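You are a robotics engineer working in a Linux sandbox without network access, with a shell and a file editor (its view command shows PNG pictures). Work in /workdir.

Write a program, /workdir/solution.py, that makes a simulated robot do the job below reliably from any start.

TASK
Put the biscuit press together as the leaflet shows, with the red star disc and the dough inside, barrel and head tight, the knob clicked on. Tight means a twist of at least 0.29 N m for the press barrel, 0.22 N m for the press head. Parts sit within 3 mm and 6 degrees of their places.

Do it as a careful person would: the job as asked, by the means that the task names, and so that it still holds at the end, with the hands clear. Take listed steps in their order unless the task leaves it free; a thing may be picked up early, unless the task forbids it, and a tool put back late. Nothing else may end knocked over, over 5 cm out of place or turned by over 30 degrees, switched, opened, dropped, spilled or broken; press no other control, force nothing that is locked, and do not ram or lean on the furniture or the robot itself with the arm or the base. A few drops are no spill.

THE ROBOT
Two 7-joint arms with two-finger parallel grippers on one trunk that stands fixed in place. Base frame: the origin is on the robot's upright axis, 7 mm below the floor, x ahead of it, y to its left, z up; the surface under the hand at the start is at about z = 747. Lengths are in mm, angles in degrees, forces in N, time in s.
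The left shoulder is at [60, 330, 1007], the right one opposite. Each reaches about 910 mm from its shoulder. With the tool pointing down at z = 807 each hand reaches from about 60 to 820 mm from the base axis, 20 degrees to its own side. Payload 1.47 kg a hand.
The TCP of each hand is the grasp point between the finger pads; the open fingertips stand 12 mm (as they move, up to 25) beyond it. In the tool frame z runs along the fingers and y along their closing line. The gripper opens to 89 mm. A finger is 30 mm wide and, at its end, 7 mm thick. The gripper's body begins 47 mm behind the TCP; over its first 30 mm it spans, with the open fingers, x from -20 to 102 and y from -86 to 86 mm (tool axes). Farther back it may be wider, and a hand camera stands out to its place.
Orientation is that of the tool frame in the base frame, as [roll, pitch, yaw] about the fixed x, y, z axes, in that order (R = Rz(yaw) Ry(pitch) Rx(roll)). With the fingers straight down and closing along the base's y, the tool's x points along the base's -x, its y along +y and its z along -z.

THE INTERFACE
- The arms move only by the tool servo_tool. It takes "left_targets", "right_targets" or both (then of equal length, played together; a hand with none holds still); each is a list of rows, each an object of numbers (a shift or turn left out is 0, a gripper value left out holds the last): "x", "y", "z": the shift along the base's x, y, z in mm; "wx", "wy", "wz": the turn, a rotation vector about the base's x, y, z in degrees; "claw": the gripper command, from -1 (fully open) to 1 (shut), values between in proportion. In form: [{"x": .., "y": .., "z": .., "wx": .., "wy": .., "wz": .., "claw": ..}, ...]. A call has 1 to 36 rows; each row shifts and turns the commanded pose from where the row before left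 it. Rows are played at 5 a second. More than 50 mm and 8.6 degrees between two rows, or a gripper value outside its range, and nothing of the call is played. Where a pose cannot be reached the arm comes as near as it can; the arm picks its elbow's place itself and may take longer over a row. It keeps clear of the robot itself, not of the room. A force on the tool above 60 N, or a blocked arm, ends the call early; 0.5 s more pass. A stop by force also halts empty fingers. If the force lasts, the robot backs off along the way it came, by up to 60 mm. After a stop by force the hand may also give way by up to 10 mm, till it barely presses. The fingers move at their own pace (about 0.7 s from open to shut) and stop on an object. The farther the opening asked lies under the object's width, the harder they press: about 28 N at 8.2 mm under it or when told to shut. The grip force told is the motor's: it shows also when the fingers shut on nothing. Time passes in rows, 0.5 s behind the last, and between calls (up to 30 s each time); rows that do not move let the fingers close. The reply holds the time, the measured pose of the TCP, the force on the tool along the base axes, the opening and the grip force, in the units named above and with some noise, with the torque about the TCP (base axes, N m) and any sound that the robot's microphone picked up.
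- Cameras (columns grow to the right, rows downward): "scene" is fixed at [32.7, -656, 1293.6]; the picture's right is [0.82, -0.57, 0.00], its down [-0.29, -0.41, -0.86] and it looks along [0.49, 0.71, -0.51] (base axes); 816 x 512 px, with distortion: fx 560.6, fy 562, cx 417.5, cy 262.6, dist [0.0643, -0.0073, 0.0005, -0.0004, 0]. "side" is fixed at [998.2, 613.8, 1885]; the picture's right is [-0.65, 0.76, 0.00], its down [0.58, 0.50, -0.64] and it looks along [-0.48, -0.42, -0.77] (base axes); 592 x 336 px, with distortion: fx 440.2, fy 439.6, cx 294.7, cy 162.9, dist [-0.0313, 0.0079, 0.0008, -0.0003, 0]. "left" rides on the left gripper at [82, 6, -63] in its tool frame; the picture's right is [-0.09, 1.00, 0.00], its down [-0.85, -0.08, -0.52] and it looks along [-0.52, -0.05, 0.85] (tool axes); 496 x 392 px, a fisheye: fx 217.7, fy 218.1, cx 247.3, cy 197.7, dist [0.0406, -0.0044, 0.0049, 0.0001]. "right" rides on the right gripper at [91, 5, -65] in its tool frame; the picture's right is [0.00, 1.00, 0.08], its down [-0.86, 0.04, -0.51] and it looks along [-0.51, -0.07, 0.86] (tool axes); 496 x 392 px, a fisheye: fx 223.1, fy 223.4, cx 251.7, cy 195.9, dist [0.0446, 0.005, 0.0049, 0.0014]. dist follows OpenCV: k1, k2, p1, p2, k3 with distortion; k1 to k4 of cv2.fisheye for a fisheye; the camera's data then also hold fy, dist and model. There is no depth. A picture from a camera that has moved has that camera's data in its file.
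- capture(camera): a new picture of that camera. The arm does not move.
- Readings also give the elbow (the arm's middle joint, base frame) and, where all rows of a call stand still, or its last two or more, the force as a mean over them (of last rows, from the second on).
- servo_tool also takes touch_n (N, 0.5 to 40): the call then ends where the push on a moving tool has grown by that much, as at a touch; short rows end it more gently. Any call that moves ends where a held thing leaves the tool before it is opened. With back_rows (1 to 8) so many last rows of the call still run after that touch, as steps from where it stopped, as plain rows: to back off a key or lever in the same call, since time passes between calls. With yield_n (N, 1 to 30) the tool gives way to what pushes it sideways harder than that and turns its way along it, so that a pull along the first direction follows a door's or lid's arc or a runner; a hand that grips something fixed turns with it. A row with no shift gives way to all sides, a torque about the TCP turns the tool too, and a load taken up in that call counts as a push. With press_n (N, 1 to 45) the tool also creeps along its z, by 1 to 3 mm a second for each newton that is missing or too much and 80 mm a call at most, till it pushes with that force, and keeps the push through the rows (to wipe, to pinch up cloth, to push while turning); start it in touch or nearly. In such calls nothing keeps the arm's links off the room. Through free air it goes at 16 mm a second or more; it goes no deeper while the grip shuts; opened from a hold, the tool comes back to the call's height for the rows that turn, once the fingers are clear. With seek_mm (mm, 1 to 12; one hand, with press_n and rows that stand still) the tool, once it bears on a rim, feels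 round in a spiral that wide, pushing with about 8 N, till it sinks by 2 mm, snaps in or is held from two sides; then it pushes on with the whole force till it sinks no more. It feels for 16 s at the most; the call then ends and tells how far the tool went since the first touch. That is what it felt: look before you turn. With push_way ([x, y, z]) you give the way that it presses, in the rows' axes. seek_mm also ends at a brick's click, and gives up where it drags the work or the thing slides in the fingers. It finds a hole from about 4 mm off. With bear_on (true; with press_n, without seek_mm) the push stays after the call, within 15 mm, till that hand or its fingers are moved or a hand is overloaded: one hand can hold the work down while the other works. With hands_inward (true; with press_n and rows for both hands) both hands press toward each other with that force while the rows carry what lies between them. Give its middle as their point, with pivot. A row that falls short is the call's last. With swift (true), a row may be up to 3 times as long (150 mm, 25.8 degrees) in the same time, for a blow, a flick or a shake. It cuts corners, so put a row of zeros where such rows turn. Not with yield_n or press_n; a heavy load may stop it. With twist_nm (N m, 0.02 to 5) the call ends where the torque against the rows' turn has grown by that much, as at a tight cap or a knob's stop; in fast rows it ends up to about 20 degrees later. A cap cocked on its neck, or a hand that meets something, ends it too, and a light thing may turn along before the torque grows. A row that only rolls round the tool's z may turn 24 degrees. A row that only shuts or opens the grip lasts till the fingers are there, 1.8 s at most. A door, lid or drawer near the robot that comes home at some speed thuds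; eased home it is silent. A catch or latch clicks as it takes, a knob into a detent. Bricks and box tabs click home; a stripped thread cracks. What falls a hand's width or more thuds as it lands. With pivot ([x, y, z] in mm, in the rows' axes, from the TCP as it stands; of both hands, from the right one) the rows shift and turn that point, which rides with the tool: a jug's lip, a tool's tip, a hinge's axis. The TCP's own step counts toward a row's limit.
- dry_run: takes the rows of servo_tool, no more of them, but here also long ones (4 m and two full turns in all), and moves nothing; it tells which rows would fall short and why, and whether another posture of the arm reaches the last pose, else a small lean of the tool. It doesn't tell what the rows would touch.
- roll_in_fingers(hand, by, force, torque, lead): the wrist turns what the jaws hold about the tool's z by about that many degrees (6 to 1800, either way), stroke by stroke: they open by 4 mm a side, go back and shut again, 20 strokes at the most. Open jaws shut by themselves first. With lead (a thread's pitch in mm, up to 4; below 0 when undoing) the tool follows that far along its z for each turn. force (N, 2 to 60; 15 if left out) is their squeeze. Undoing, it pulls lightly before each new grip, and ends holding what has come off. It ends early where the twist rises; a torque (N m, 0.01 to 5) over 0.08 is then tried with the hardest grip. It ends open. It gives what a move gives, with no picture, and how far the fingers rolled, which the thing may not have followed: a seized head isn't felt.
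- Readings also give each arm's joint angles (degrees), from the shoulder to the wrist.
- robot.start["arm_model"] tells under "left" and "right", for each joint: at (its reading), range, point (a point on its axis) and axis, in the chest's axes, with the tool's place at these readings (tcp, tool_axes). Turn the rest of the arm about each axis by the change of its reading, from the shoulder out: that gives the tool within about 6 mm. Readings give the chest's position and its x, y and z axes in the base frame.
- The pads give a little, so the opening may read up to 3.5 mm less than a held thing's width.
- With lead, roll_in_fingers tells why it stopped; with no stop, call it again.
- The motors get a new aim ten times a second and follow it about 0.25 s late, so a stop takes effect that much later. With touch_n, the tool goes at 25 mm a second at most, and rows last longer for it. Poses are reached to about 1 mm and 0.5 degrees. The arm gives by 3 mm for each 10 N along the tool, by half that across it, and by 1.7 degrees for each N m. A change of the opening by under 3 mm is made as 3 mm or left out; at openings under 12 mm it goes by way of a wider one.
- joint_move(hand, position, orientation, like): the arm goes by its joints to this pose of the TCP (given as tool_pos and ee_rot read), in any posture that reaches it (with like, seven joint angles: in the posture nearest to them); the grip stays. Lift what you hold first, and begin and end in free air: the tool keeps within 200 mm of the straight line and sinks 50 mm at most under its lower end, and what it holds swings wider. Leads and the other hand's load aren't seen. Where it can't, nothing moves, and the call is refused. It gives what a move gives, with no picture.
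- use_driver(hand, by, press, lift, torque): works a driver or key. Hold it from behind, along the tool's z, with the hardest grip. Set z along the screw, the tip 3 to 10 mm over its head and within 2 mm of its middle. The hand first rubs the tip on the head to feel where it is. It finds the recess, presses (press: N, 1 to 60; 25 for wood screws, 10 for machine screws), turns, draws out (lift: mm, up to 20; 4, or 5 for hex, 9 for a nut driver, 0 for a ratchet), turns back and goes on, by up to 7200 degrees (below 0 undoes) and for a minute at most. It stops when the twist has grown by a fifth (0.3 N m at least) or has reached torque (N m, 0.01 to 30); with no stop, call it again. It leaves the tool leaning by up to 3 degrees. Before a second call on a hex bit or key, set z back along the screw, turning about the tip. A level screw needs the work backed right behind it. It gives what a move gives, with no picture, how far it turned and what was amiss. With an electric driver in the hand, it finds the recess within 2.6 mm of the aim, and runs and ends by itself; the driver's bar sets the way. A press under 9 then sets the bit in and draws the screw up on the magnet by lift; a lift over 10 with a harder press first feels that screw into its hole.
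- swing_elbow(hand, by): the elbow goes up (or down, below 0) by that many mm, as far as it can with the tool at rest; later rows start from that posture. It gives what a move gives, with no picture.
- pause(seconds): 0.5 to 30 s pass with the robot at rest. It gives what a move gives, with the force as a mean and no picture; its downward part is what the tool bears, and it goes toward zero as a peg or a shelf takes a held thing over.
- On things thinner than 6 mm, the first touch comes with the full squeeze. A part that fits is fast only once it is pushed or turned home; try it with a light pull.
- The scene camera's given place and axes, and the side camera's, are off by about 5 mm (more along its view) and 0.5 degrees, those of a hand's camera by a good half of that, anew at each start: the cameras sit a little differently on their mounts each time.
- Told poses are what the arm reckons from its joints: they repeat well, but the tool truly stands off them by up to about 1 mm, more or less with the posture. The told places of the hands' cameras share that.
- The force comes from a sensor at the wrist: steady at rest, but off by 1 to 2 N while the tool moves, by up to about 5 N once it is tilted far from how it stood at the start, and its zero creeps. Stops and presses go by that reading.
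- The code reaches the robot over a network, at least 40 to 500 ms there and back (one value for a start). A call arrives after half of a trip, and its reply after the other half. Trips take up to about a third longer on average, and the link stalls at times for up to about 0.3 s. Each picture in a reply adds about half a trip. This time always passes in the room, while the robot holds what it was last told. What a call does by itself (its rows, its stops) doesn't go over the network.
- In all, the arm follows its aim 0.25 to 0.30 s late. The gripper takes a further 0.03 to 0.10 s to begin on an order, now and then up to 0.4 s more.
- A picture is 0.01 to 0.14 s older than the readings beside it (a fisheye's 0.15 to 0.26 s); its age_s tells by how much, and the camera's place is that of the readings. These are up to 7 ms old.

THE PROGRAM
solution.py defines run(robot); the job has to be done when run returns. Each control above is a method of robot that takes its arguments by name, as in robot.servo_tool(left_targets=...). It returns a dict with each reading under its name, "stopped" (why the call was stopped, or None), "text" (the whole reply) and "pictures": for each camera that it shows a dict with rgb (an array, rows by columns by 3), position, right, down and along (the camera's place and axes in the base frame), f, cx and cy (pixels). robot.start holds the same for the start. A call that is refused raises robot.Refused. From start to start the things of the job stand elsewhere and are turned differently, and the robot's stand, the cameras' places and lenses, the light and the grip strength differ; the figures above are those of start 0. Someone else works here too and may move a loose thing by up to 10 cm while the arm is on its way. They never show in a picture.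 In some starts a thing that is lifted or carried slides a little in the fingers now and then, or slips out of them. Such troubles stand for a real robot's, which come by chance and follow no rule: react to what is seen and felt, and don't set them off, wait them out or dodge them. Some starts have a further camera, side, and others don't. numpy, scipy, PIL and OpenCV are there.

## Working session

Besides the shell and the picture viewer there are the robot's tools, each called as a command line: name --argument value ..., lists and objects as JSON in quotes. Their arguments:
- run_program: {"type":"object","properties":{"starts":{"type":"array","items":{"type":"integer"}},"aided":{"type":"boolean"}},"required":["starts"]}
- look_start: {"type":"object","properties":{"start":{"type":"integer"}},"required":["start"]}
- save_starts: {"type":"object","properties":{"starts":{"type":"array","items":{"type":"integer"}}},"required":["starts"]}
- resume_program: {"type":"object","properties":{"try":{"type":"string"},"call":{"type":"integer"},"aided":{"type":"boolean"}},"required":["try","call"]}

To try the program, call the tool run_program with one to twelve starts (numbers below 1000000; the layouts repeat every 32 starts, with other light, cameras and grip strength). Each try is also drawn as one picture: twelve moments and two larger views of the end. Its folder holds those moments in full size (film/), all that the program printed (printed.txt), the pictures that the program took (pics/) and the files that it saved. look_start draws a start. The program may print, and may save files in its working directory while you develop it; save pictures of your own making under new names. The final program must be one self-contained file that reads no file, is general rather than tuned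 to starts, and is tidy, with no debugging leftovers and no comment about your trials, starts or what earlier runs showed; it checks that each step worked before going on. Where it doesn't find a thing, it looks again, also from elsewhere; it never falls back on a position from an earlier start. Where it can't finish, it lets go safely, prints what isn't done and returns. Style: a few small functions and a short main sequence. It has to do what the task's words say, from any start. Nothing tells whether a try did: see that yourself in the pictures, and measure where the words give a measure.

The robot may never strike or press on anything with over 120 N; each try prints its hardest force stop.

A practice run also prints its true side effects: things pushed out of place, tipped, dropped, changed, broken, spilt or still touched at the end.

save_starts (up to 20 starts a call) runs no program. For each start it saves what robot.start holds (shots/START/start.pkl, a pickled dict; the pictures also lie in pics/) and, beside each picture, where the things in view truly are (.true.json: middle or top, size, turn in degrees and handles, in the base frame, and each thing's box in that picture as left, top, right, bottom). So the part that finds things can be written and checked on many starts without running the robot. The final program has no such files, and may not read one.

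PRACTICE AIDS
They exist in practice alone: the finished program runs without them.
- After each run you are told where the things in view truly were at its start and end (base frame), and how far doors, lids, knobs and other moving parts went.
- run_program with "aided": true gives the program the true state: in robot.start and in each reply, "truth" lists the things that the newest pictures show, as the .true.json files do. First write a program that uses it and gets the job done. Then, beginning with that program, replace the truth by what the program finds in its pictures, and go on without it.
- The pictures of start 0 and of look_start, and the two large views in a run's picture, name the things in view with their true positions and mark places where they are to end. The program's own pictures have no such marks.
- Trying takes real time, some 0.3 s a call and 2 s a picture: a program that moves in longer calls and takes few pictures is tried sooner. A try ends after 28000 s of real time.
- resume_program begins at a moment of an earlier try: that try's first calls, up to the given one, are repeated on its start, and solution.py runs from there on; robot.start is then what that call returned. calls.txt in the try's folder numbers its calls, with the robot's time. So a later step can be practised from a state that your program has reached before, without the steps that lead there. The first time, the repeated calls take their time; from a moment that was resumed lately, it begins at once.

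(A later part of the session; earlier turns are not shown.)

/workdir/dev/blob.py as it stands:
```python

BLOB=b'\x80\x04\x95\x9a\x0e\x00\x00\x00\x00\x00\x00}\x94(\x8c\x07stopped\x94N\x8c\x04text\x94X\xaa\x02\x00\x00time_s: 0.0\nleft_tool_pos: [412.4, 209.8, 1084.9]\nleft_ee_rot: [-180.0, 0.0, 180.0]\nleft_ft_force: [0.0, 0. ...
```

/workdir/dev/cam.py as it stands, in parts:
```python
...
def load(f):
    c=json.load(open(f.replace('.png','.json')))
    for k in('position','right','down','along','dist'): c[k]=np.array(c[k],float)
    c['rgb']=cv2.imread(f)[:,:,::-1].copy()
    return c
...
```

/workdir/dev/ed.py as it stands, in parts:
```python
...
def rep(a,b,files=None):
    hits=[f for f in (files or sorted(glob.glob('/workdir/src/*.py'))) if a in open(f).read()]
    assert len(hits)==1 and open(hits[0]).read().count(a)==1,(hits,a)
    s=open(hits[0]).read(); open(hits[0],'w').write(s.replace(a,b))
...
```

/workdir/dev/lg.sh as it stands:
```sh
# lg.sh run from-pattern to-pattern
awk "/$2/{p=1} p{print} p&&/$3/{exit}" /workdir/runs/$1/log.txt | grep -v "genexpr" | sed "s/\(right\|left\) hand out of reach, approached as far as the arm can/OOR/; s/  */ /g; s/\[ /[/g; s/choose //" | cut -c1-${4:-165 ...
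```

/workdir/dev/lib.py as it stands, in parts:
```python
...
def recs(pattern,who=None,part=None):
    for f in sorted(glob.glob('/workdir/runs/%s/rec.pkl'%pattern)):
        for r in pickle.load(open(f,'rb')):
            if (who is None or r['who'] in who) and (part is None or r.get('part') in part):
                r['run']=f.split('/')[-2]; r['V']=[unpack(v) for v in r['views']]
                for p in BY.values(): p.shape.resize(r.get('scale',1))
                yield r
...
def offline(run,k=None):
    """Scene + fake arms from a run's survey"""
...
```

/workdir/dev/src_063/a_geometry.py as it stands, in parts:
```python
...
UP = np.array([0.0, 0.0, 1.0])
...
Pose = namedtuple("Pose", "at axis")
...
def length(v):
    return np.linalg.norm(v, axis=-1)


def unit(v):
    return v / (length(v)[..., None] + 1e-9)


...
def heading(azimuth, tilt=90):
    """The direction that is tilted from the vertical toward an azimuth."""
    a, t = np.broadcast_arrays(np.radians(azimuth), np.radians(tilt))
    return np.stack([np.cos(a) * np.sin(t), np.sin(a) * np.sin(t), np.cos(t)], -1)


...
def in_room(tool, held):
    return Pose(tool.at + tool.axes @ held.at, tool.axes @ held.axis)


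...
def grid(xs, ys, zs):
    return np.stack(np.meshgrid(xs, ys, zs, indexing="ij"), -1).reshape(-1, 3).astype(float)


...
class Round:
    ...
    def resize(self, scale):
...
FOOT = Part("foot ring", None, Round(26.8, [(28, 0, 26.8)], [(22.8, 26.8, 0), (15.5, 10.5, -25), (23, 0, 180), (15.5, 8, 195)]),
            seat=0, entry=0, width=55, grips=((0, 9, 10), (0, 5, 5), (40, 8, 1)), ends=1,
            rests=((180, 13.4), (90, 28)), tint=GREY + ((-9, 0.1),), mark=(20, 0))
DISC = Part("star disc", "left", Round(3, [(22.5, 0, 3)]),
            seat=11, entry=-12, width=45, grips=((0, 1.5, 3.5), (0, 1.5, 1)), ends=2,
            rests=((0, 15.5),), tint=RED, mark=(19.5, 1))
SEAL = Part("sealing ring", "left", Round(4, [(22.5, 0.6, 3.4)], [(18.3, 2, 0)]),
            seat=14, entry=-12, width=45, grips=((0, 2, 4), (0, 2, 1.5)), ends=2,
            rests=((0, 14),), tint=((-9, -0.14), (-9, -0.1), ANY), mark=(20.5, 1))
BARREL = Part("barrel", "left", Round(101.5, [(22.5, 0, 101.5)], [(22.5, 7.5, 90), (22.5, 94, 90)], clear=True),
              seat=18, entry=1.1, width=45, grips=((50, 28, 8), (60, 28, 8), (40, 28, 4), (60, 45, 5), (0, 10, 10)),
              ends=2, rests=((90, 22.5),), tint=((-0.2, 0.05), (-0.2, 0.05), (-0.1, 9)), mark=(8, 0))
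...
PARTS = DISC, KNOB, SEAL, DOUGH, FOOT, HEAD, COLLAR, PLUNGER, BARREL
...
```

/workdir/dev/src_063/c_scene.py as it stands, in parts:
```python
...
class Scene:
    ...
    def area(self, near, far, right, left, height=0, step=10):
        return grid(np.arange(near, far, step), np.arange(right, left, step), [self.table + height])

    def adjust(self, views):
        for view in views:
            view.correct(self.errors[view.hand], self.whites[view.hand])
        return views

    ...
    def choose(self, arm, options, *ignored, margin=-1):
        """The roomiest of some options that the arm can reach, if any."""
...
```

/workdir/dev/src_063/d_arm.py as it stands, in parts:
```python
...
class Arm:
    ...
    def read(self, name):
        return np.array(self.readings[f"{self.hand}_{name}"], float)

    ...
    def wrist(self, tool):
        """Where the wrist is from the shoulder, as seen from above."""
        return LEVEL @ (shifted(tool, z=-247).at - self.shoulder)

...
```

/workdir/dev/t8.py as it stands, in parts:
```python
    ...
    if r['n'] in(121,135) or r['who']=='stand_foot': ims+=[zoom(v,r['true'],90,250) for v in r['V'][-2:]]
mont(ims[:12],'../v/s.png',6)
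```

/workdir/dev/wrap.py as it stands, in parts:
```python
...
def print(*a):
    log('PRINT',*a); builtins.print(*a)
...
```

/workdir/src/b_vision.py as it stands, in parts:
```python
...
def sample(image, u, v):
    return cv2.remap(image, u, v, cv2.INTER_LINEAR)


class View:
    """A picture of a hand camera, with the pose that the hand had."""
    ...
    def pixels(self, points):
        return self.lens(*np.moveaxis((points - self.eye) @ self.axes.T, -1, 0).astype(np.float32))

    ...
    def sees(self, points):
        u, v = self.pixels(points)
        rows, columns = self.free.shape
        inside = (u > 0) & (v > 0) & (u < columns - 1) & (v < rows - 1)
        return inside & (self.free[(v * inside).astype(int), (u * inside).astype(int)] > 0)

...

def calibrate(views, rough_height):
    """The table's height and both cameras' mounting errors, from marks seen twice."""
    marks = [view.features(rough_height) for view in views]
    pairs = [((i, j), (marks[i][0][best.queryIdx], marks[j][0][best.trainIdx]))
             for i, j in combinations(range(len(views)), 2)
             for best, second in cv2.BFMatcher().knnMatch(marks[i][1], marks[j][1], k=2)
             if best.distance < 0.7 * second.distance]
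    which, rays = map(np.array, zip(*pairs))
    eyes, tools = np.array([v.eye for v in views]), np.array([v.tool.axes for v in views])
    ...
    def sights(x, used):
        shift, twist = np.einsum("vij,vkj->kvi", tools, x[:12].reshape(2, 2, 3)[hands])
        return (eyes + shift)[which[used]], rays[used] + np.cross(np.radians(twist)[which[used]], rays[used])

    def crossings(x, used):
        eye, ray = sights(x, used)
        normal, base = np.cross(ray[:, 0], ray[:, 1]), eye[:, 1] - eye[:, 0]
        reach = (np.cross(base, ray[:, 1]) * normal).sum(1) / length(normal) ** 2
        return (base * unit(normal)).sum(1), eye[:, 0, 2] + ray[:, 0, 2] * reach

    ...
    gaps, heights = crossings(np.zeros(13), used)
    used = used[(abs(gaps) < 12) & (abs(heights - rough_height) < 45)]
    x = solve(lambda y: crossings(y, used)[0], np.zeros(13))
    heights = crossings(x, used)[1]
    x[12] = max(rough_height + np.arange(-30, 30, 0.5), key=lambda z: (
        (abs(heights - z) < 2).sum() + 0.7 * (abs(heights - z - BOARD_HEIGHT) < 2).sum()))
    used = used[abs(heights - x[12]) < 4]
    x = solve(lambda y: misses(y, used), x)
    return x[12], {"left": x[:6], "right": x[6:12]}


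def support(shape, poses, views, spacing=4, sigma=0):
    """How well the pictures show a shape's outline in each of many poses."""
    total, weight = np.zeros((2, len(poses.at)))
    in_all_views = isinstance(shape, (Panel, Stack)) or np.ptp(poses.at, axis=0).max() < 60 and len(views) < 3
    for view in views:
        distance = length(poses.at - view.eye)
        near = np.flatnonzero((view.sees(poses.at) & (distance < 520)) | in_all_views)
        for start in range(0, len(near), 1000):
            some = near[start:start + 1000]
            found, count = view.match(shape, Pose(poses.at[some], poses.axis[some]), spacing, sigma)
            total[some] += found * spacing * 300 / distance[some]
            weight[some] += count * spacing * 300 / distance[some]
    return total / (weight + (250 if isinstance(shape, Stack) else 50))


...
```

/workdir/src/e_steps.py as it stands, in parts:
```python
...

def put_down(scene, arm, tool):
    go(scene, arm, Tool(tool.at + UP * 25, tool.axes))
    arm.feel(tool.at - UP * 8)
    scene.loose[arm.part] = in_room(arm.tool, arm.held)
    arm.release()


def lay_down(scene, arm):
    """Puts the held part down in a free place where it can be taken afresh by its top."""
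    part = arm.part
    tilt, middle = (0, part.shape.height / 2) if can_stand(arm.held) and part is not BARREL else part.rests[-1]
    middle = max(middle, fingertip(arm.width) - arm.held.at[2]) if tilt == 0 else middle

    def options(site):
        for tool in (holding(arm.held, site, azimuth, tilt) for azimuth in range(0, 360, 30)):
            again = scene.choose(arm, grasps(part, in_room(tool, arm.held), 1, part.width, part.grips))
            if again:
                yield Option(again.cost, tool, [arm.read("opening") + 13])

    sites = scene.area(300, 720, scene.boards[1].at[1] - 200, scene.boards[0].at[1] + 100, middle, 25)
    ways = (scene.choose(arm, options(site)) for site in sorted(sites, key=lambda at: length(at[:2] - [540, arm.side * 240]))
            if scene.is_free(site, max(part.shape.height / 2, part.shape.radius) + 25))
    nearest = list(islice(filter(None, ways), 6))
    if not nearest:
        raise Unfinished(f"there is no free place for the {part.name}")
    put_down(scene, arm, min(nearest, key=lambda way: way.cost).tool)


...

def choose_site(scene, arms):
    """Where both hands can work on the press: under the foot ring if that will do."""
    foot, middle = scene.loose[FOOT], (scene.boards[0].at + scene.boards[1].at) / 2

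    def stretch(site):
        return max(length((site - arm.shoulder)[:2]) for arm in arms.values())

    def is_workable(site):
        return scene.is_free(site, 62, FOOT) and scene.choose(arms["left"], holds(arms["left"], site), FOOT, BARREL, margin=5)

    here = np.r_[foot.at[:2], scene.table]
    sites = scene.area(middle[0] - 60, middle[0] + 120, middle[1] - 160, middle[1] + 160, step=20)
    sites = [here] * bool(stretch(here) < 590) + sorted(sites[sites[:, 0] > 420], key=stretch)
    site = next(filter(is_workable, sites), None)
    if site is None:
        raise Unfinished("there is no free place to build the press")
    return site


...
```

View /workdir/runs/065_start104/film.png

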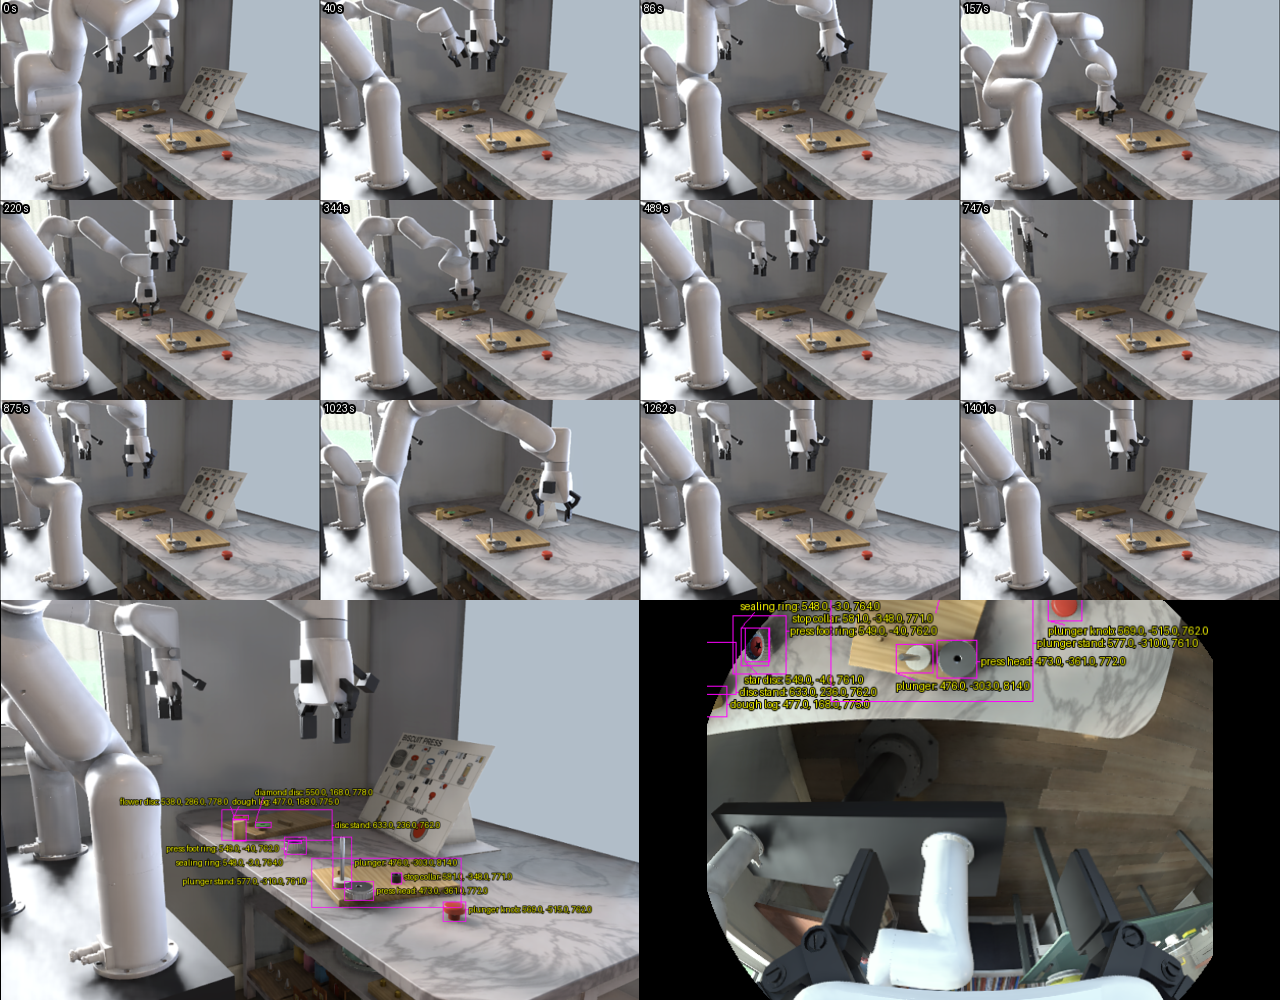

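```bash
cd /workdir && cat dev/t5.py; cat dev/lib.py; ls data | head -50; ls runs | wc -l; cat dev/wrap.py
```

```text
from lib import *
exec(open('/workdir/src/c_scene.py').read())
for f in sorted(glob.glob('../data/*.pkl'))[int(sys.argv[1])::2]:
    d=pickle.load(open(f,'rb')); tr=d['truth']; t=time.time()
    for p in PARTS: p.shape.resize(1)
    V=[View(c,c['hand'],Tool(c['p'],c['R']),c['o']) for c in d['views']]
    S=Scene(V); line='%-4s sc %.2f %.3f'%(f[8:-4],S.scale,(tr['press barrel']['size'][2]+tr['plunger']['size'][2]+tr['press foot ring']['size'][0]+tr['press head']['size'][0])/(101.5+102.5+56+55.2))
    for b,n in zip(S.boards,('disc stand','plunger stand')): line+=' b%.0f/%.0f'%(length((b.at-tr[n]['centre'])[:2]),min(angle(b.axis,heading(tr[n]['yaw'])),angle(-b.axis,heading(tr[n]['yaw']))))
    for part in PARTS:
        T=tr[TN.get(part.name,part.name)]; p=S.loose[part]; e=p.at-T['centre']; dt=abs(angle(p.axis,UP)-T['tilt'])
        if part.ends==2: dt=min(dt,abs(180-angle(p.axis,UP)-T['tilt']))
        line+='|%s %3.0f %.1f %+.1f %2.0f'%(part.name[:2],100*support(part.shape,Pose(p.at[None],p.axis[None]),V,2)[0],length(e[:2]),e[2],dt)
    print(line,round(time.time()-t),flush=True)
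import pickle,glob,time,sys,warnings,os
exec(open('/workdir/src/a_geometry.py').read()+open('/workdir/src/b_vision.py').read())
np.set_printoptions(precision=1,suppress=True,linewidth=200)
TN={'foot ring':'press foot ring','barrel':'press barrel','dough':'dough log','head':'press head','collar':'stop collar','knob':'plunger knob'}
def loadv(f):
    d=pickle.load(open(f,'rb')); tr=d['truth']
    V=[View(c,c['hand'],Tool(c['p'],c['R']),c['o']) for c in d['views']]
    if 'cal' not in d:
        d['cal']=calibrate(V,740); pickle.dump(d,open(f,'wb'))
    tz,err=d['cal']
    top=grid(np.arange(420,800,10),np.arange(-500,500,10),[tz])[None]
    white={h:np.ma.median(np.ma.concatenate([(lambda c:c-c[:,1:2])(v.colours(top)[0]) for v in V if v.hand==h]),0).data for h in err}
    for v in V: v.correct(err[v.hand],white[v.hand])
    return V,tz,tr
from mont import mont
BY={p.name:p for p in PARTS+(ROD,)}
def unpack(d):
    v=View.__new__(View); v.picture=d['picture']; v.hand=d['hand']; v.tool=Tool(*d['tool']); v.eye=d['eye']; v.axes=d['axes']; v.white=d['white']; v.rgb=v.picture['rgb'].astype(np.float32)
    v.free=np.unpackbits(d['free'])[:v.rgb.shape[0]*v.rgb.shape[1]].reshape(v.rgb.shape[:2]).astype(np.float32); v.fields={}
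    return v
def recs(pattern,who=None,part=None):
    for f in sorted(glob.glob('/workdir/runs/%s/rec.pkl'%pattern)):
        for r in pickle.load(open(f,'rb')):
            if (who is None or r['who'] in who) and (part is None or r.get('part') in part):
                r['run']=f.split('/')[-2]; r['V']=[unpack(v) for v in r['views']]
                for p in BY.values(): p.shape.resize(r.get('scale',1))
                yield r
def zoom(v,o,size,n=300,shape=None,pose=None):
    d=unit(np.array(o)-v.eye); ex=unit(np.cross(v.axes[1],d)); ey=np.cross(d,ex)
    a,b=np.meshgrid(*[(np.arange(n)-n/2+.5)*size/n]*2)
    im=cv2.remap(v.rgb,*v.pixels(o+a[...,None]*ex+b[...,None]*ey),cv2.INTER_CUBIC)
    im=np.clip(255*(np.clip(im,0,255)/255)**.75,0,255).astype(np.uint8)[:,:,::-1].copy()
    if shape:
        F=shape.frames(pose.axis,v.eye-pose.at); eye=F@(v.eye-pose.at); E=shape.edges(3,length(eye[:2])+1)
        at,al,f,s=E.transpose(1,0,2); seen=((eye-at)*f).sum(1)>=0; seen|=((eye-at)*s).sum(1)>=0
        P=pose.at+at[seen]@F-v.eye; P=P/(P@d)[:,None]*length(o-v.eye)
        for x,y in zip(P@ex,P@ey): cv2.circle(im,(int((x/size+.5)*n),int((y/size+.5)*n)),1,(0,255,0),-1)
    return im
def offline(run,k=None):
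    """Scene + fake arms from a run's survey"""
    g=globals(); exec(''.join(open('/workdir/src/%s.py'%n).read() for n in('c_scene','d_arm','e_steps')),g)
    r=next(recs(run,['survey']))
    V=[View(v.picture,v.hand,v.tool,89) for v in r['V']]
    S=Scene(V)
    class R: start=pickle.load(open('/workdir/shots/%d/start.pkl'%(k or 0),'rb'))
    rd=dict(R.start); A={h:Arm(R,h,rd) for h in SIDES}
    return S,A,r['truth'],V
108.pkl
32.pkl
35.pkl
36.pkl
39.pkl
48.pkl
51.pkl
52.pkl
55.pkl
58.pkl
62.pkl
63.pkl
156

# ---- dev wrapper
import builtins,pickle,traceback,time,sys
np.set_printoptions(precision=1,suppress=True,linewidth=250)
class D: t=0; truth={}; n=0; rec=[]; scene=None; last={}; scores=[]
def log(*a):
    with open('log.txt','a') as f: builtins.print('%4d %3.0f'%(D.n,D.t),*a,file=f)
def print(*a):
    log('PRINT',*a); builtins.print(*a)
TN={'foot ring':'press foot ring','barrel':'press barrel','dough':'dough log','head':'press head','collar':'stop collar','knob':'plunger knob','rod':'plunger'}
def true(part):
    t=D.truth.get(TN.get(part.name,part.name))
    if t: return np.array(t['centre'])+UP*(D.scene.scale if D.scene else 1)*(39.2*(part is ROD)+15.75*(part is TUBE)),t['tilt']
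    return np.full(3,np.nan),-1
class Spy:
    def __init__(s,r): s._r=r; s.start=r.start; s.Refused=r.Refused
    def __getattr__(s,k):
        def f(**a):
            try: r=getattr(s._r,k)(**a)
            except s.Refused as e: D.n+=1; log('REFUSED',k,str(e)[:200],a if k=='joint_move' else ''); raise
            D.n+=1; D.t=r.get('time_s',D.t); D.truth.update({t['name']:t for t in r.get('truth') or []})
            if k!='capture':
                D.last=r
                ex={k:v for k,v in r.items() if not k.startswith(('left_','right_','chest','stop')) and k not in('text','truth','pictures','time_s') and 'joints allow' not in k}
                h=a.get('hand') or ('left' if 'left_targets' in a else 'right')
                st=(r['stopped'] or '').replace('the force on the tool changed by as much as was asked','TOUCH').split('; the commanded')[0].replace('stopped in ','')
                D.st=st.split('TOUCH')[-1]
                if ex or (st and 'TOUCH' not in st): log('    ',k[:5],h,r[h+'_tool_pos'],'F',r[h+'_ft_force'],st[:160],str(ex or '')[:200])
            return r
        return f
def spy(name,after,owner=None):
    orig=getattr(owner,name) if owner else globals()[name]
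    def f(*a,**k):
        r=orig(*a,**k); after(r,*a,**k); return r
    setattr(owner,name,f) if owner else globals().__setitem__(name,f)
def pack(v): return dict(picture={k:(np.asarray(x,np.uint8) if k=='rgb' else x) for k,x in v.picture.items()},hand=v.hand,tool=tuple(v.tool),eye=v.eye,axes=v.axes,white=v.white,free=np.packbits(v.free>0))
def _confirm(r,part,guess,views,*a,**k):
    T,tilt=true(part); who=sys._getframe(2).f_code.co_name
    p=r or guess; P=Pose(p.at[None],p.axis[None])
    log('  see' if r else '  UNSEEN',who,part.name,'s %.2f'%support(part.shape,P,views,2)[0],'oc %.2f'%off_colour(part,P,views)[0],'d',p.at-guess.at,'err',p.at-T,'tilt %.0f/%d'%(angle(p.axis,UP),tilt))
    D.rec.append(dict(n=D.n,who=who,part=part.name,guess=tuple(guess),views=[pack(v) for v in views],true=T,tilt=tilt,scale=D.scene.scale,table=D.scene.table,result=r and tuple(r)))
spy('confirm',_confirm)
def _oc(r,part,poses,views):
    if sys._getframe(2).f_code.co_name=='is_seated':
        log('  colour',part.name,'oc %.2f'%r[0],(tints(part,poses,views)[0]*100).round(),'err',poses.at[0]-true(part)[0],true(part)[1])
        D.rec.append(dict(n=D.n,who='colour',part=part.name,guess=(poses.at[0],UP),views=[pack(v) for v in views],true=true(part)[0],tilt=true(part)[1],scale=D.scene.scale,table=D.scene.table,result=None))
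        if LENIENT: r[0]=0
LENIENT=False
spy('off_colour',_oc)
def _scene(r,s,views):
    D.scene=s; log('scene table %.1f scale %.2f'%(s.table,s.scale),s.errors,'true table',(D.truth.get('disc stand') or {}).get('foot_top_z'))
    D.rec.append(dict(who='survey',views=[pack(v) for v in views],truth=dict(D.truth)))
    for p,q in s.loose.items(): log('   ',p.name,q.at,q.at-true(p)[0],'tilt %.0f/%d'%(angle(q.axis,UP),true(p)[1]))
spy('__init__',_scene,Scene)
def _search(r,s,part,views):
    if D.scene:
        log('  SEARCH',part.name,len(views),'%.2f'%r,s.loose[part].at,s.loose[part].at-true(part)[0],'tilt %.0f/%d'%(angle(s.loose[part].axis,UP),true(part)[1]))
        D.rec.append(dict(n=D.n,who='search',part=part.name,views=[pack(v) for v in views],true=true(part)[0],tilt=true(part)[1],scale=s.scale,table=s.table))
spy('search',_search,Scene)
def _locate(r,s,views,trust):
    who=sys._getframe(3).f_code.co_name; T=true(FOOT)[0]
    log('  press',who,len(views),'%.2f'%r[0],'d',(r[1]-s.press)[:2],'err',(r[1]-T)[:2],*(('rod',(true(ROD)[0]-T)[:2],true(ROD)[1]) if PLUNGER in s.built else ()))
    D.rec.append(dict(n=D.n,who='press',by=who,built=[p.name for p in s.built],lift=dict(s.lift),press=s.press.copy(),views=[pack(v) for v in views],true=T,scale=s.scale,table=s.table,found=r[1]))
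spy('locate',_locate,Scene)
def _choose(r,s,arm,options,*ig,**k):
    if r and sys._getframe(2).f_code.co_name!='options': log('  choose',sys._getframe(2).f_code.co_name,'cost %.1f'%r.cost,r.tool.at,'x',r.tool.axes[:,0],'z',r.tool.axes[:,2],np.array(r.openings),'gaps',np.sort(s.gaps(r.tool,np.concatenate(list(map(hand_boxes,r.openings))),s.obstacles(*ig)))[:3])
spy('choose',_choose,Scene)
spy('grip',lambda r,s,w,**k:(r and sys._getframe(2).f_code.co_name=='run_down') or log('  grip',r,'%.1f'%w,s.read('opening'),s.read('gripper_force')),Arm)
def _feel(r,s,at,*a,**k):
    log('  feel',r,D.st,'short',s.tool.at-at,*(('held err',in_room(s.tool,s.held).at-true(s.part)[0],true(s.part)[1]) if s.part else ()))
spy('feel',_feel,Arm)
spy('is_folded_back',lambda r,s,g:r and log('  FOLDED',s.read('joint angles')),Arm)
spy('hook_in',lambda r,*a:log('  hook depth %.1f'%r))
def _play(r,s,rows,**k):
    who=sys._getframe(2).f_code.co_name
    y=lambda n:(D.truth.get(n) or {}).get('yaw',0)
    if who=='tighten' or (who=='run_down' and r): log('  turn',who,'M',(s.read('moment')*100),'F',s.read('ft_force'),'z %.1f'%s.tool.at[2],'yaws',y('press foot ring'),(y('press barrel')-y('press foot ring'))%360,(y('press head')-y('press barrel'))%360)
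    if who=='click': log('  tap',rows[-2],true(KNOB)[0]-true(ROD)[0],true(ROD),D.last['left_tool_pos'],s.read('ft_force'))
spy('play',_play,Arm)
_run=run
def run(robot):
    t=time.time()
    try: _run(Spy(robot))
    except Exception: log(' | '.join(l.strip() for l in traceback.format_exc().splitlines() if 'File' in l or not l.startswith(' '))[-400:]); builtins.print('CRASH',traceback.format_exc().splitlines()[-1])
    log('END real %.0f'%(time.time()-t)); pickle.dump(D.rec,open('rec.pkl','wb'))
```

```bash
cd /workdir/dev && cat > t9.py <<'E'
from lib import *
import inspect
src=open('/workdir/src/b_vision.py').read()
a=src.index('def calibrate'); b=src.index('def support')
exec(src[a:b].replace('return x[12], {"left": x[:6], "right": x[6:12]}','''eye, ray = sights(x, used)
    hit = eye + ray * ((x[12] - eye[..., 2]) / ray[..., 2])[..., None]
    return x[12], hit[length(hit[:,0]-hit[:,1])<2,0]'''))
by={}
for f in sorted(glob.glob('../runs/0[4-9]*_start*/rec.pkl')):
    k=int(f.split('start')[1].split('/')[0].split('_')[0]); by.setdefault(k%32,[]).append(f)
for k in sorted(by)[int(sys.argv[1])::2]:
    for f in by[k][::-1]:
        r=next(recs(f.split('/')[-2],['survey']),None)
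        if r: break
    if not r: continue
    V=r['V']; tz,pts=calibrate([View(v.picture,v.hand,v.tool,89) for v in V],747)
    xs=np.arange(150,1000,3.);ys=np.arange(-800,800,3.)
    P=grid(xs,ys,[tz]).reshape(len(xs),len(ys),3)
    im=np.ma.median(np.ma.stack([np.ma.array(sample(v.rgb,*v.pixels(P)),mask=np.repeat(~v.sees(P)[...,None],3,-1)) for v in V]),0).filled(0).astype(np.uint8)[:,:,::-1].copy()
    pickle.dump(dict(im=im,pts=pts,truth=r['truth'],run=r['run']),open('/tmp/top%d.pkl'%k,'wb'))
    print(k,r['run'],len(pts),flush=True)
E
(python3 t9.py 0 > /tmp/a0 2>&1 & python3 t9.py 1 > /tmp/a1 2>&1; wait); cat /tmp/a0 /tmp/a1
```

```text
0 063_start96 1347
2 055_start66 813
4 064_start100 1631
6 047_start6 2826
8 065_start104 1784
10 054_start74 1065
13 065_start109 1090
15 065_start111 1065
17 063_start81 966
19 043_start51 3806
21 051_start85 1437
23 065_start119 2043
25 063_start89 1211
27 052_start91 689
29 054_start93 1848
31 052_start95 2666
1 064_start97 1019
3 063_start99 438
5 065_start101 2026
7 065_start103 1446
9 065_start105 1438
11 065_start107 1396
14 063_start78 557
16 065_start112 1634
18 065_start114 3609
20 063_start84 509
22 051_start86 1729
24 051_start88 1229
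26 052_start90 2514
28 063_start92 1255
30 052_start94 2283
```

```bash
cd /workdir/dev && cat > t10.py <<'E'
from lib import *
ims=[]
for f in sorted(glob.glob('/tmp/top*.pkl'),key=lambda s:int(s[8:-4])):
    d=pickle.load(open(f,'rb')); im=d['im'].copy(); pts=d['pts']
    px=np.c_[(pts[:,1]+800)/3,(pts[:,0]-150)/3].astype(np.int32)
    for p in px: cv2.circle(im,tuple(map(int,p)),1,(0,0,255),-1)
    cv2.polylines(im,[cv2.convexHull(px)],True,(0,255,0),1)
    cv2.line(im,(0,83),(540,83),(255,0,0),1)
    im=cv2.resize(im[::-1,::-1],None,fx=.72,fy=.72,interpolation=cv2.INTER_AREA)
    cv2.putText(im,f[8:-4],(5,15),0,.5,(0,255,255),1)
    ims.append(im)
while len(ims)%4: ims.append(ims[0]*0)
cv2.imwrite('../v/s.png',np.vstack([np.hstack(ims[i:i+4]) for i in range(0,len(ims),4)]))
E
python3 t10.py
```

```text
(no output)
```

View /workdir/v/s.png

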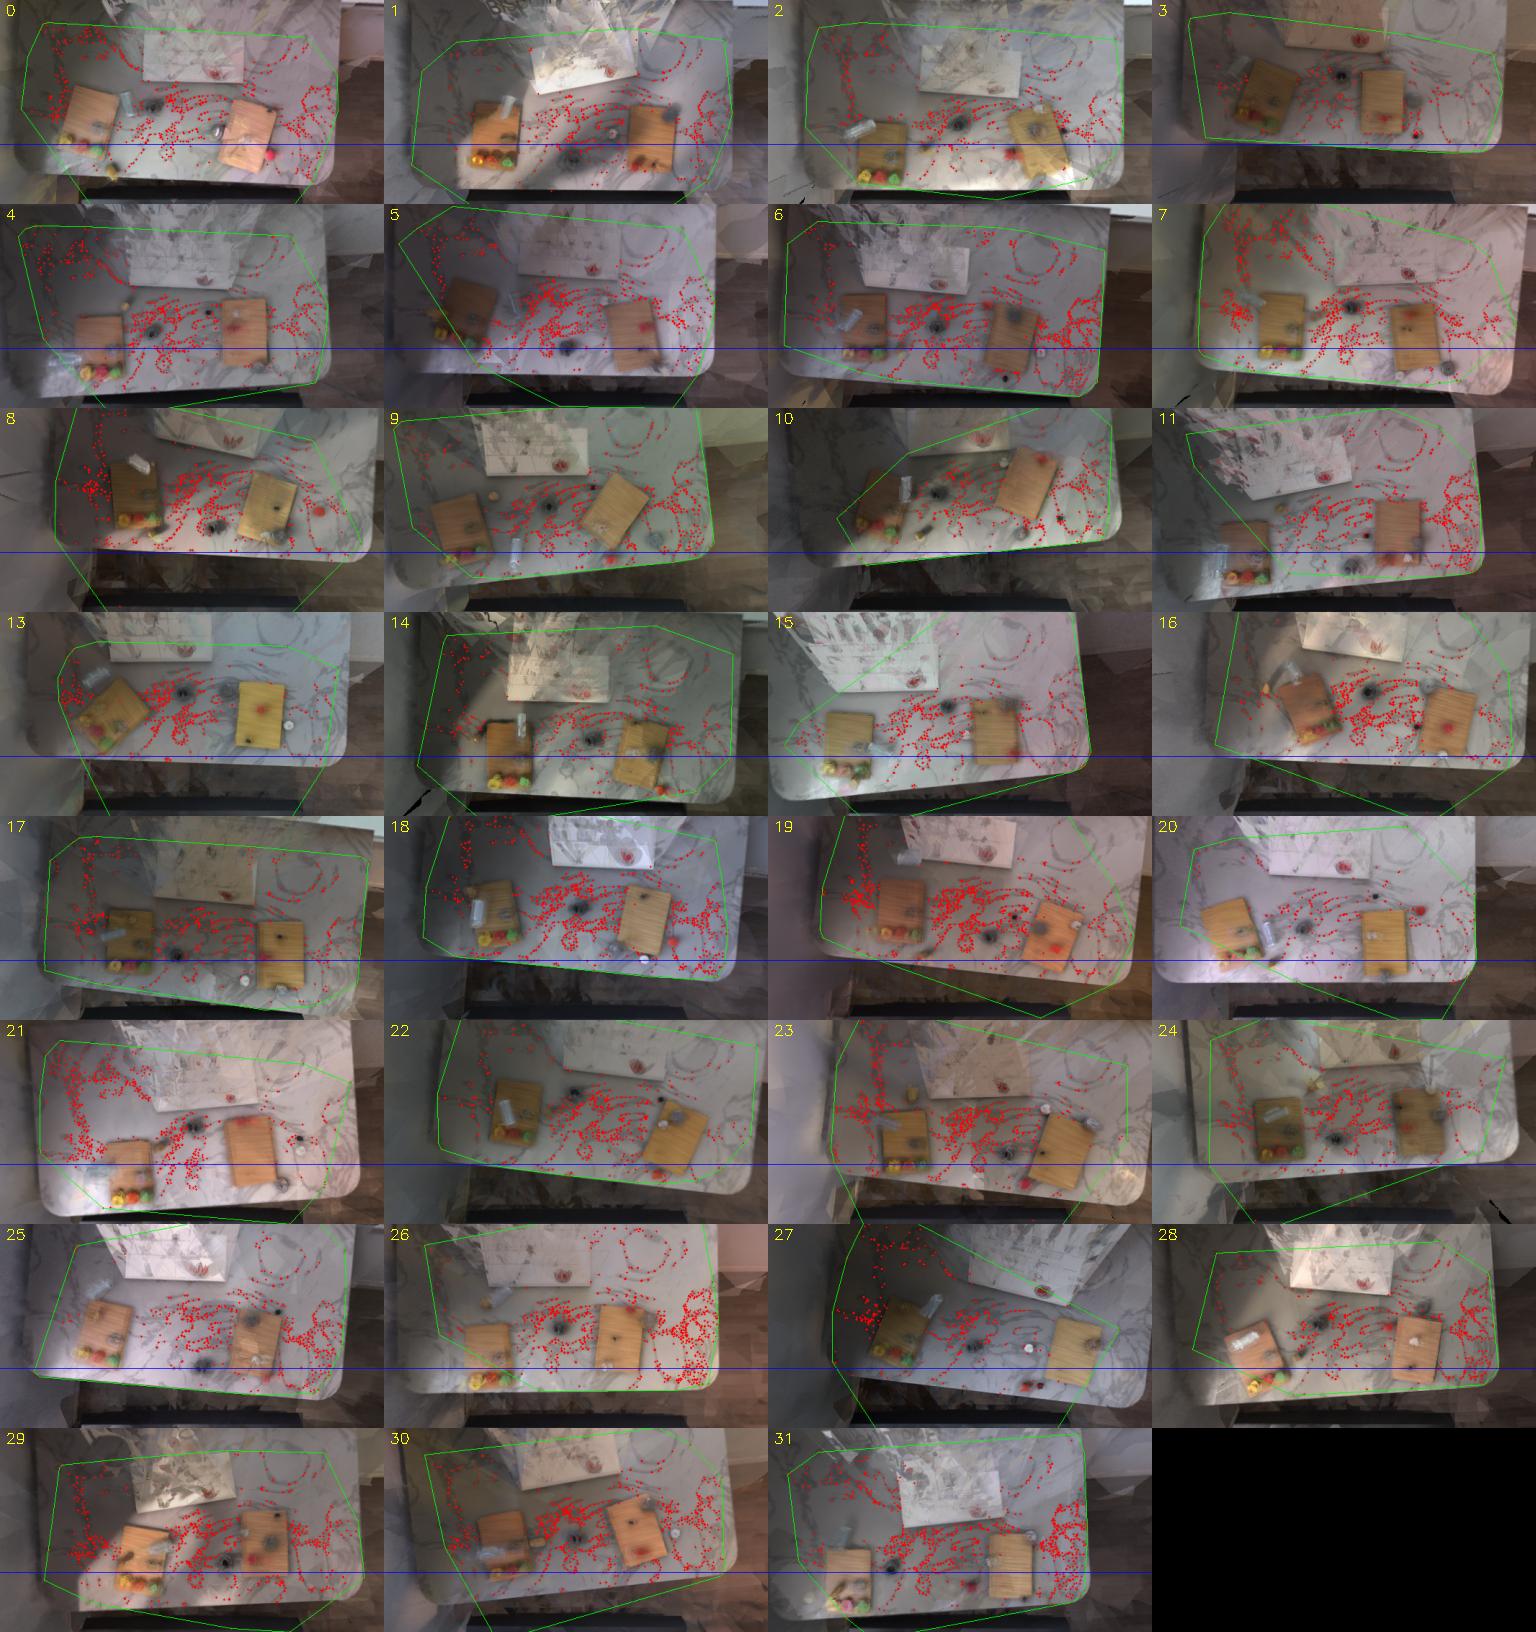

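```bash
cd /workdir/dev && cat ed.py && python3 - <<'E'
from ed import *
rep('c_scene','''    def adjust(self, views):''','''    def depth(self, places):
        """How far places lie behind the boards' middles; the table's edge is beyond the boards' front ends."""
        left, right = (board.at for board in self.boards)
        return (places - left) @ np.cross(unit(left - right), UP)

    def adjust(self, views):''')
rep('e_steps','''    sites = scene.area(300, 720, scene.boards[1].at[1] - 200, scene.boards[0].at[1] + 100, middle, 25)
    ways = (scene.choose(arm, options(site)) for site in sorted(sites, key=lambda at: length(at[:2] - [540, arm.side * 240]))
''','''    sites = scene.area(300, 760, scene.boards[1].at[1] - 200, scene.boards[0].at[1] + 100, middle, 25)
    sites = sorted(sites[scene.depth(sites) > -85], key=lambda at: length(at[:2] - [540, arm.side * 240]))
    ways = (scene.choose(arm, options(site)) for site in sites
''')
E
cat > t11.py <<'E'
import lib
from lib import *
for f in sorted(glob.glob('/tmp/top*.pkl'),key=lambda s:int(s[8:-4]))[int(sys.argv[1])::2]:
    run=pickle.load(open(f,'rb'))['run']
    for p in PARTS: p.shape.resize(1)
    S,A,tr,V=offline(run); g=lib.__dict__
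    pickle.dump((S.table,S.scale,[tuple(b) for b in S.boards],tuple(S.leaflet),{p.name:tuple(q) for p,q in S.loose.items()},S.fixtures),open('/tmp/scene%s.pkl'%f[8:-4],'wb'))
    S.press=g['choose_site'](S,A)
    for p in (FOOT,DISC,SEAL,BARREL): del S.loose[p]
    S.built=[FOOT,DISC,SEAL]
    arm=A['left']; arm.part=BARREL; arm.width=45; arm.readings['left_opening']=45
    ax=-heading(0,50); arm.held=Pose(np.array([0,0,15.])-ax*22,-ax)
    out=[]
    g['put_down']=lambda s,a,t: out.append(t)
    try:
        g['lay_down'](S,arm); p=in_room(out[0],arm.held)
        print(f[8:-4],'press',S.press[:2],'site',p.at[:2],p.axis,'depth %.0f'%S.depth(p.at),'wrist %.0f'%length(arm.wrist(out[0])),flush=True)
    except Exception as e: print(f,repr(e))
E
(python3 t11.py 0 > /tmp/a0 2>&1 & python3 t11.py 1 > /tmp/a1 2>&1; wait) & 
cd /workdir; for r in 114 109 112; do echo == $r; cat runs/065_start$r/printed.txt; done; sh dev/lg.sh 065_start114 "PRINT the dough" "colour dough oc 0.0" | head -70
```

```text
import glob
def rep(a,b,files=None):
    hits=[f for f in (files or sorted(glob.glob('/workdir/src/*.py'))) if a in open(f).read()]
    assert len(hits)==1 and open(hits[0]).read().count(a)==1,(hits,a)
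    s=open(hits[0]).read(); open(hits[0],'w').write(s.replace(a,b))
def redef(name,new):
    import re
    for f in sorted(glob.glob('/workdir/src/*.py')):
        s=open(f).read(); ind=len(new)-len(new.lstrip(' ')) if new else None
        m=re.search(r'^( %s)def %s\(.*\n(?:(?:\1 +.*)?\n)*'%('{%d}'%ind if new else '*',name),s,re.M)
        if m:
            old=m.group(0); tail=old[len(old.rstrip('\n')):]
            open(f,'w').write(s[:m.start()]+(new.rstrip('\n')+tail if new else '')+s[m.end():]); return
    assert 0,name
== 114
The barrel took a twist of 0.44 N m.
the dough: it slipped from the fingers
put the dough in: it was not in its place
put the dough in: it shifted in the fingers
look at the dough: it hung in the barrel's mouth
look at the dough: it hung in the barrel's mouth
look at the dough: it hung in the barrel's mouth
The head took a twist of 0.34 N m.
The press is put together.
== 109
set the barrel on: its other end has to go down
The barrel took a twist of 0.52 N m.
The head took a twist of 0.36 N m.
put the collar on: the fingers did not get round it
The press is put together.
== 112
stand the foot ring up: it was not in its place
The barrel took a twist of 0.44 N m.
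The head took a twist of 0.37 N m.
The press is put together.
 342 635 PRINT the dough: it slipped from the fingers
 351 650 press is_seated 2 0.48 d [-1. 1.3] err [-2. 0.4]
 354 661 feel False short [-0.2 -0.3 -0.1]
 355 662 colour dough oc 1.00 [83. -21. -135.] err [-192. -266.6 7. ] 89
 372 687 SEARCH dough 4 0.97 [705.8 273.5 767.1] [-0.2 0.5 0.1] tilt 88/89
 372 687 PRINT put the dough in: it was not in its place
 372 687 plan_grasp cost 3.9 [693.6 259.4 782.4] x [0.5 0.6 0.7] z [0.4 0.5 -0.7] [50.3 34.3] gaps [4.5 19.6 26.5]
 380 702 see pick dough s 1.04 oc 0.00 d [-0.3 -0.5 1.2] err [-0.5 0. 1.3] tilt 89/89
 380 702 plan_grasp cost 3.6 [693.4 259.1 783.8] x [0.5 0.6 0.7] z [0.4 0.5 -0.8] [50.3 34.3] gaps [5.8 21. 26.9]
 386 711 see pick dough s 1.03 oc 0.00 d [0.2 -0.2 4. ] err [-0.3 -0.2 5.3] tilt 92/89
 387 716 feel False short [-0.1 1.2 -0.5]
 389 720 grip True 34.3 31.3 1.0
 390 721 servo left [693.1, 258.6, 790.9] F [-0.7, 0.0, 0.3] row 1 (left hand): the held thing left the tool 
 391 723 PRINT put the dough in: it shifted in the fingers
 391 723 hover cost -1.1 [518. 21.1 894.8] x [0.2 0.6 -0.8] z [-0.2 -0.7 -0.6] [44.3] gaps [30. 30. 30.]
 397 733 press hover 2 0.69 d [2.1 -0. ] err [0.1 0.3]
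 400 737 see check_hold dough s 0.94 oc 0.00 d [2.6 3.8 -1.3] err [3.2 5.8 0.8] tilt 0/179
 400 737 press hover 1 0.61 d [0.4 0.3] err [0.5 0.7]
 402 743 feel True short [0.5 0.8 96.6] held err [-0.4 1.2 -2.4] 146
 413 759 press is_seated 2 0.39 d [-1.8 0.7] err [-1.7 1. ]
 416 766 feel True short [0.3 -0.6 57.5]
 417 768 PRINT look at the dough: it hung in the barrel's mouth
 424 777 press is_seated 2 0.41 d [0. -0.1] err [-1.6 0.9]
 427 784 feel True short [0.4 0.1 57.7]
 428 785 PRINT look at the dough: it hung in the barrel's mouth
 435 794 press is_seated 2 0.39 d [-0.3 -1.1] err [-1.9 -0.2]
 438 801 feel True short [0.5 -0.6 58.1]
 439 802 PRINT look at the dough: it hung in the barrel's mouth
 446 812 press is_seated 2 0.37 d [0. 0.3] err [-1.8 0.1]
 449 823 servo left [514.4, 6.6, 858.2] F [-0.8, 0.1, 0.9] {'heard': 'thud'}
 449 823 feel False short [0.2 0.5 -1.7]
 450 824 colour dough oc 0.00 [16. 25. -8.] err [-1.8 1.1 -1. ] 180Traceback (most recent call last):
  File "<stdin>", line 2, in <module>
  File "/workdir/dev/ed.py", line 3, in rep
    hits=[f for f in (files or sorted(glob.glob('/workdir/src/*.py'))) if a in open(f).read()]
                                                                               ~~~~^^^
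FileNotFoundError: [Errno 2] No such file or directory: ' '
```

```bash
pkill -f t11.py; cd /workdir/dev && python3 - <<'E'
from ed import *
rep('''    def adjust(self, views):''','''    def depth(self, places):
        """How far places lie behind the boards' middles; the table's edge is before the boards' front ends."""
        left, right = (board.at for board in self.boards)
        return (places - left) @ np.cross(unit(left - right), UP)

    def adjust(self, views):''')
rep('''    sites = scene.area(300, 720, scene.boards[1].at[1] - 200, scene.boards[0].at[1] + 100, middle, 25)
    ways = (scene.choose(arm, options(site)) for site in sorted(sites, key=lambda at: length(at[:2] - [540, arm.side * 240]))
''','''    sites = scene.area(300, 760, scene.boards[1].at[1] - 200, scene.boards[0].at[1] + 100, middle, 25)
    sites = sorted(sites[scene.depth(sites) > -85], key=lambda at: length(at[:2] - [540, arm.side * 240]))
    ways = (scene.choose(arm, options(site)) for site in sites
''')
E
cd /workdir; sh dev/lg.sh 065_start112 "choose is_workable" "plan_grasp.*star\|see pick star" | head -30;  sh dev/lg.sh 065_start109 "see pick collar" "see is_seated collar" | head -30
cd dev; (python3 t11.py 0 > /tmp/a0 2>&1 & python3 t11.py 1 > /tmp/a1 2>&1; wait); cat /tmp/a0 /tmp/a1
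```

```text
 54 75 is_workable cost 2.4 [499.5 -47.4 782.1] x [-0.4 0.6 -0.7] z [0.4 -0.6 -0.7] [72] gaps [8.6 13.8 23.2]
 54 75 plan_grasp cost 3.5 [656.4 -116.5 780.2] x [-0.3 -0.7 -0.7] z [0.2 0.6 -0.8] [71. 55.] gaps [7.2 30. 30. ]
 62 115 see pick foot ring s 0.72 oc 0.00 d [-0.3 -1.3 1.4] err [0. 0.1 0.4] tilt 0/0
 62 115 plan_grasp cost 3.4 [654.3 -116.6 781.8] x [-0.4 -0.7 -0.6] z [0.3 0.6 -0.8] [71. 55.] gaps [8.8 30. 30. ]
 68 122 see pick foot ring s 0.66 oc 0.00 d [-0.5 1. 0.3] err [-0.5 1.2 0.6] tilt 0/0
 69 127 feel False short [0. 0.6 0.4]
 70 128 grip True 55.0 56.1 27.3
 72 133 servo right [509.4, -72.1, 807.9] F [-0.4, -0.4, 0.5] row 10 (right hand): the held thing left the tool 
 82 146 UNSEEN stand_foot foot ring s -0.07 oc 0.00 d [0. 0. 0.] err [-30.3 7.1 -0. ] tilt 0/0
 96 162 SEARCH foot ring 4 0.81 [536.9 -66.8 760.2] [-0.1 0.2 0.2] tilt 2/0
 96 162 PRINT stand the foot ring up: it was not in its place
 96 162 is_workable cost 2.4 [499.5 -47.4 782.1] x [-0.4 0.6 -0.7] z [0.4 -0.6 -0.7] [72] gaps [8.6 13.8 23.2]
 96 162 plan_grasp cost 0.1 [537.3 -67.1 776.6] x [0.8 -0.6 -0. ] z [-0. 0. -1.] [71. 55.] gaps [7.6 30. 30. ]
 104 175 see pick foot ring s 0.90 oc 0.00 d [-0.2 -0.6 0.5] err [-0.3 -0.4 0.7] tilt 0/0
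 104 175 plan_grasp cost -0.2 [536.7 -67.4 777.1] x [0.3 -1. 0. ] z [0. 0. -1.] [71. 55.] gaps [8.5 30. 30. ]
 111 184 see pick foot ring s 0.92 oc 0.00 d [-0.2 -0.6 1.3] err [-0.5 -1. 2. ] tilt 0/0
 112 188 feel False short [-0.2 -0.2 0.1]
 113 190 grip True 55.0 56.1 27.9
 116 196 feel True short [-0.1 0.2 8.8] held err [-0.3 0.3 0.8] 0
 125 206 see stand_foot foot ring s 0.87 oc 0.00 d [-0.3 -0.2 1. ] err [-0.5 -0.2 0.9] tilt 0/0
 127 212 plan_grasp cost 1.1 [509.6 109.1 798.1] x [-0.6 0.8 -0. ] z [0.1 0. -1. ] [61. 45.] gaps [9.9 15. 18.9]
 135 223 see pick star disc s 1.00 oc 0.00 d [0.4 -0.5 -1.4] err [0.5 -0.2 -1.3] tilt 0/0
 135 223 plan_grasp cost -0.4 [511.5 108.8 796.8] x [-0.3 1. 0. ] z [0. 0. -1.] [61. 45.] gaps [11.7 18.1 19.4]
 142 232 see pick star disc s 0.89 oc 0.00 d [-0.1 -0.2 0.1] err [0.4 -0.4 -1.1] tilt 0/0
 143 236 feel False short [0.4 -0.3 0.3]
 144 238 grip True 45.0 44.4 28.0
 145 239 hover cost 1.6 [506.4 -60.5 795.2] x [0.3 1. 0. ] z [0. 0. -1.] [57.4] gaps [27.1 30. 30. ]
 151 246 press hover 2 0.55 d [0.2 0.3] err [-0.3 0.1]
 154 250 see check_hold star disc s 0.82 oc 0.00 d [0.2 -0.9 -0.7] err [-0.6 -1.7 -1.2] tilt 0/0
 154 250 press hover 1 0.30 d [-0.1 0.4] err [-0.4 0.5]
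 592 991 see pick collar s 0.96 oc 0.00 d [-0.5 0.2 0.9] err [-0.4 0.2 0.1] tilt 0/0
 592 991 plan_grasp cost 0.3 [465.6 -235.8 793.9] x [0.3 -1. 0. ] z [0. 0. -1.] [36.8 20.8] gaps [4.4 19.4 30. ]
 599 1001 see pick collar s 0.99 oc 0.06 d [-0. -0.8 0.6] err [-0.4 -0.6 0.7] tilt 0/0
 600 1005 feel True short [0.3 0.7 4.3]
 602 1008 PRINT put the collar on: the fingers did not get round it
 603 1009 plan_grasp cost 0.8 [465.6 -235.8 793.9] x [1. 0.3 0. ] z [0. 0. -1.] [36.8 20.8] gaps [4.4 10.4 19.4]
 611 1020 see pick collar s 0.96 oc 0.00 d [0.6 -0.6 -0.8] err [0.2 -0.4 -0.7] tilt 0/0
 611 1020 plan_grasp cost 1.1 [466.2 -236.4 793.1] x [1. 0.3 0. ] z [0. 0. -1.] [36.8 20.8] gaps [3.6 9.6 18.6]
 616 1026 see pick collar s 0.89 oc 0.00 d [-0.1 -0.4 -0.3] err [0.1 -0.8 -0.9] tilt 0/0
 617 1031 feel False short [0. 0.3 -0.1]
 618 1032 grip True 20.8 20.3 27.9
 619 1034 hover cost 0.2 [510. -0.4 946.3] x [0.3 -1. 0. ] z [0. 0. -1.] [33.3] gaps [30. 30. 30.]
 625 1043 press hover 2 0.32 d [-0.2 -0.3] err [-0.2 -0.7] rod [-1. 0.] 0
 628 1046 see check_hold collar s 1.05 oc 0.00 d [-1.2 -0.1 1. ] err [-0.4 -0.1 -0.1] tilt 0/0
 628 1046 press hover 1 0.23 d [-1. 0.3] err [-1.2 -0.4] rod [-1. 0.] 0
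 629 1052 feel True short [0.2 -0.1 4.6] held err [-0. -0.8 -1.8] 0
 638 1063 press is_seated 2 0.34 d [0. 0.4] err [-0.2 -0.3] rod [-1. 0.] 0
 638 1063 see is_seated collar s 0.48 oc 0.00 d [-0. 0.4 0.4] err [-0.3 0.1 -1. ] tilt 0/0
Still running in the background as job /tmp/bash_jobs.1000/ca1728acaae8 (pid 12006).
```

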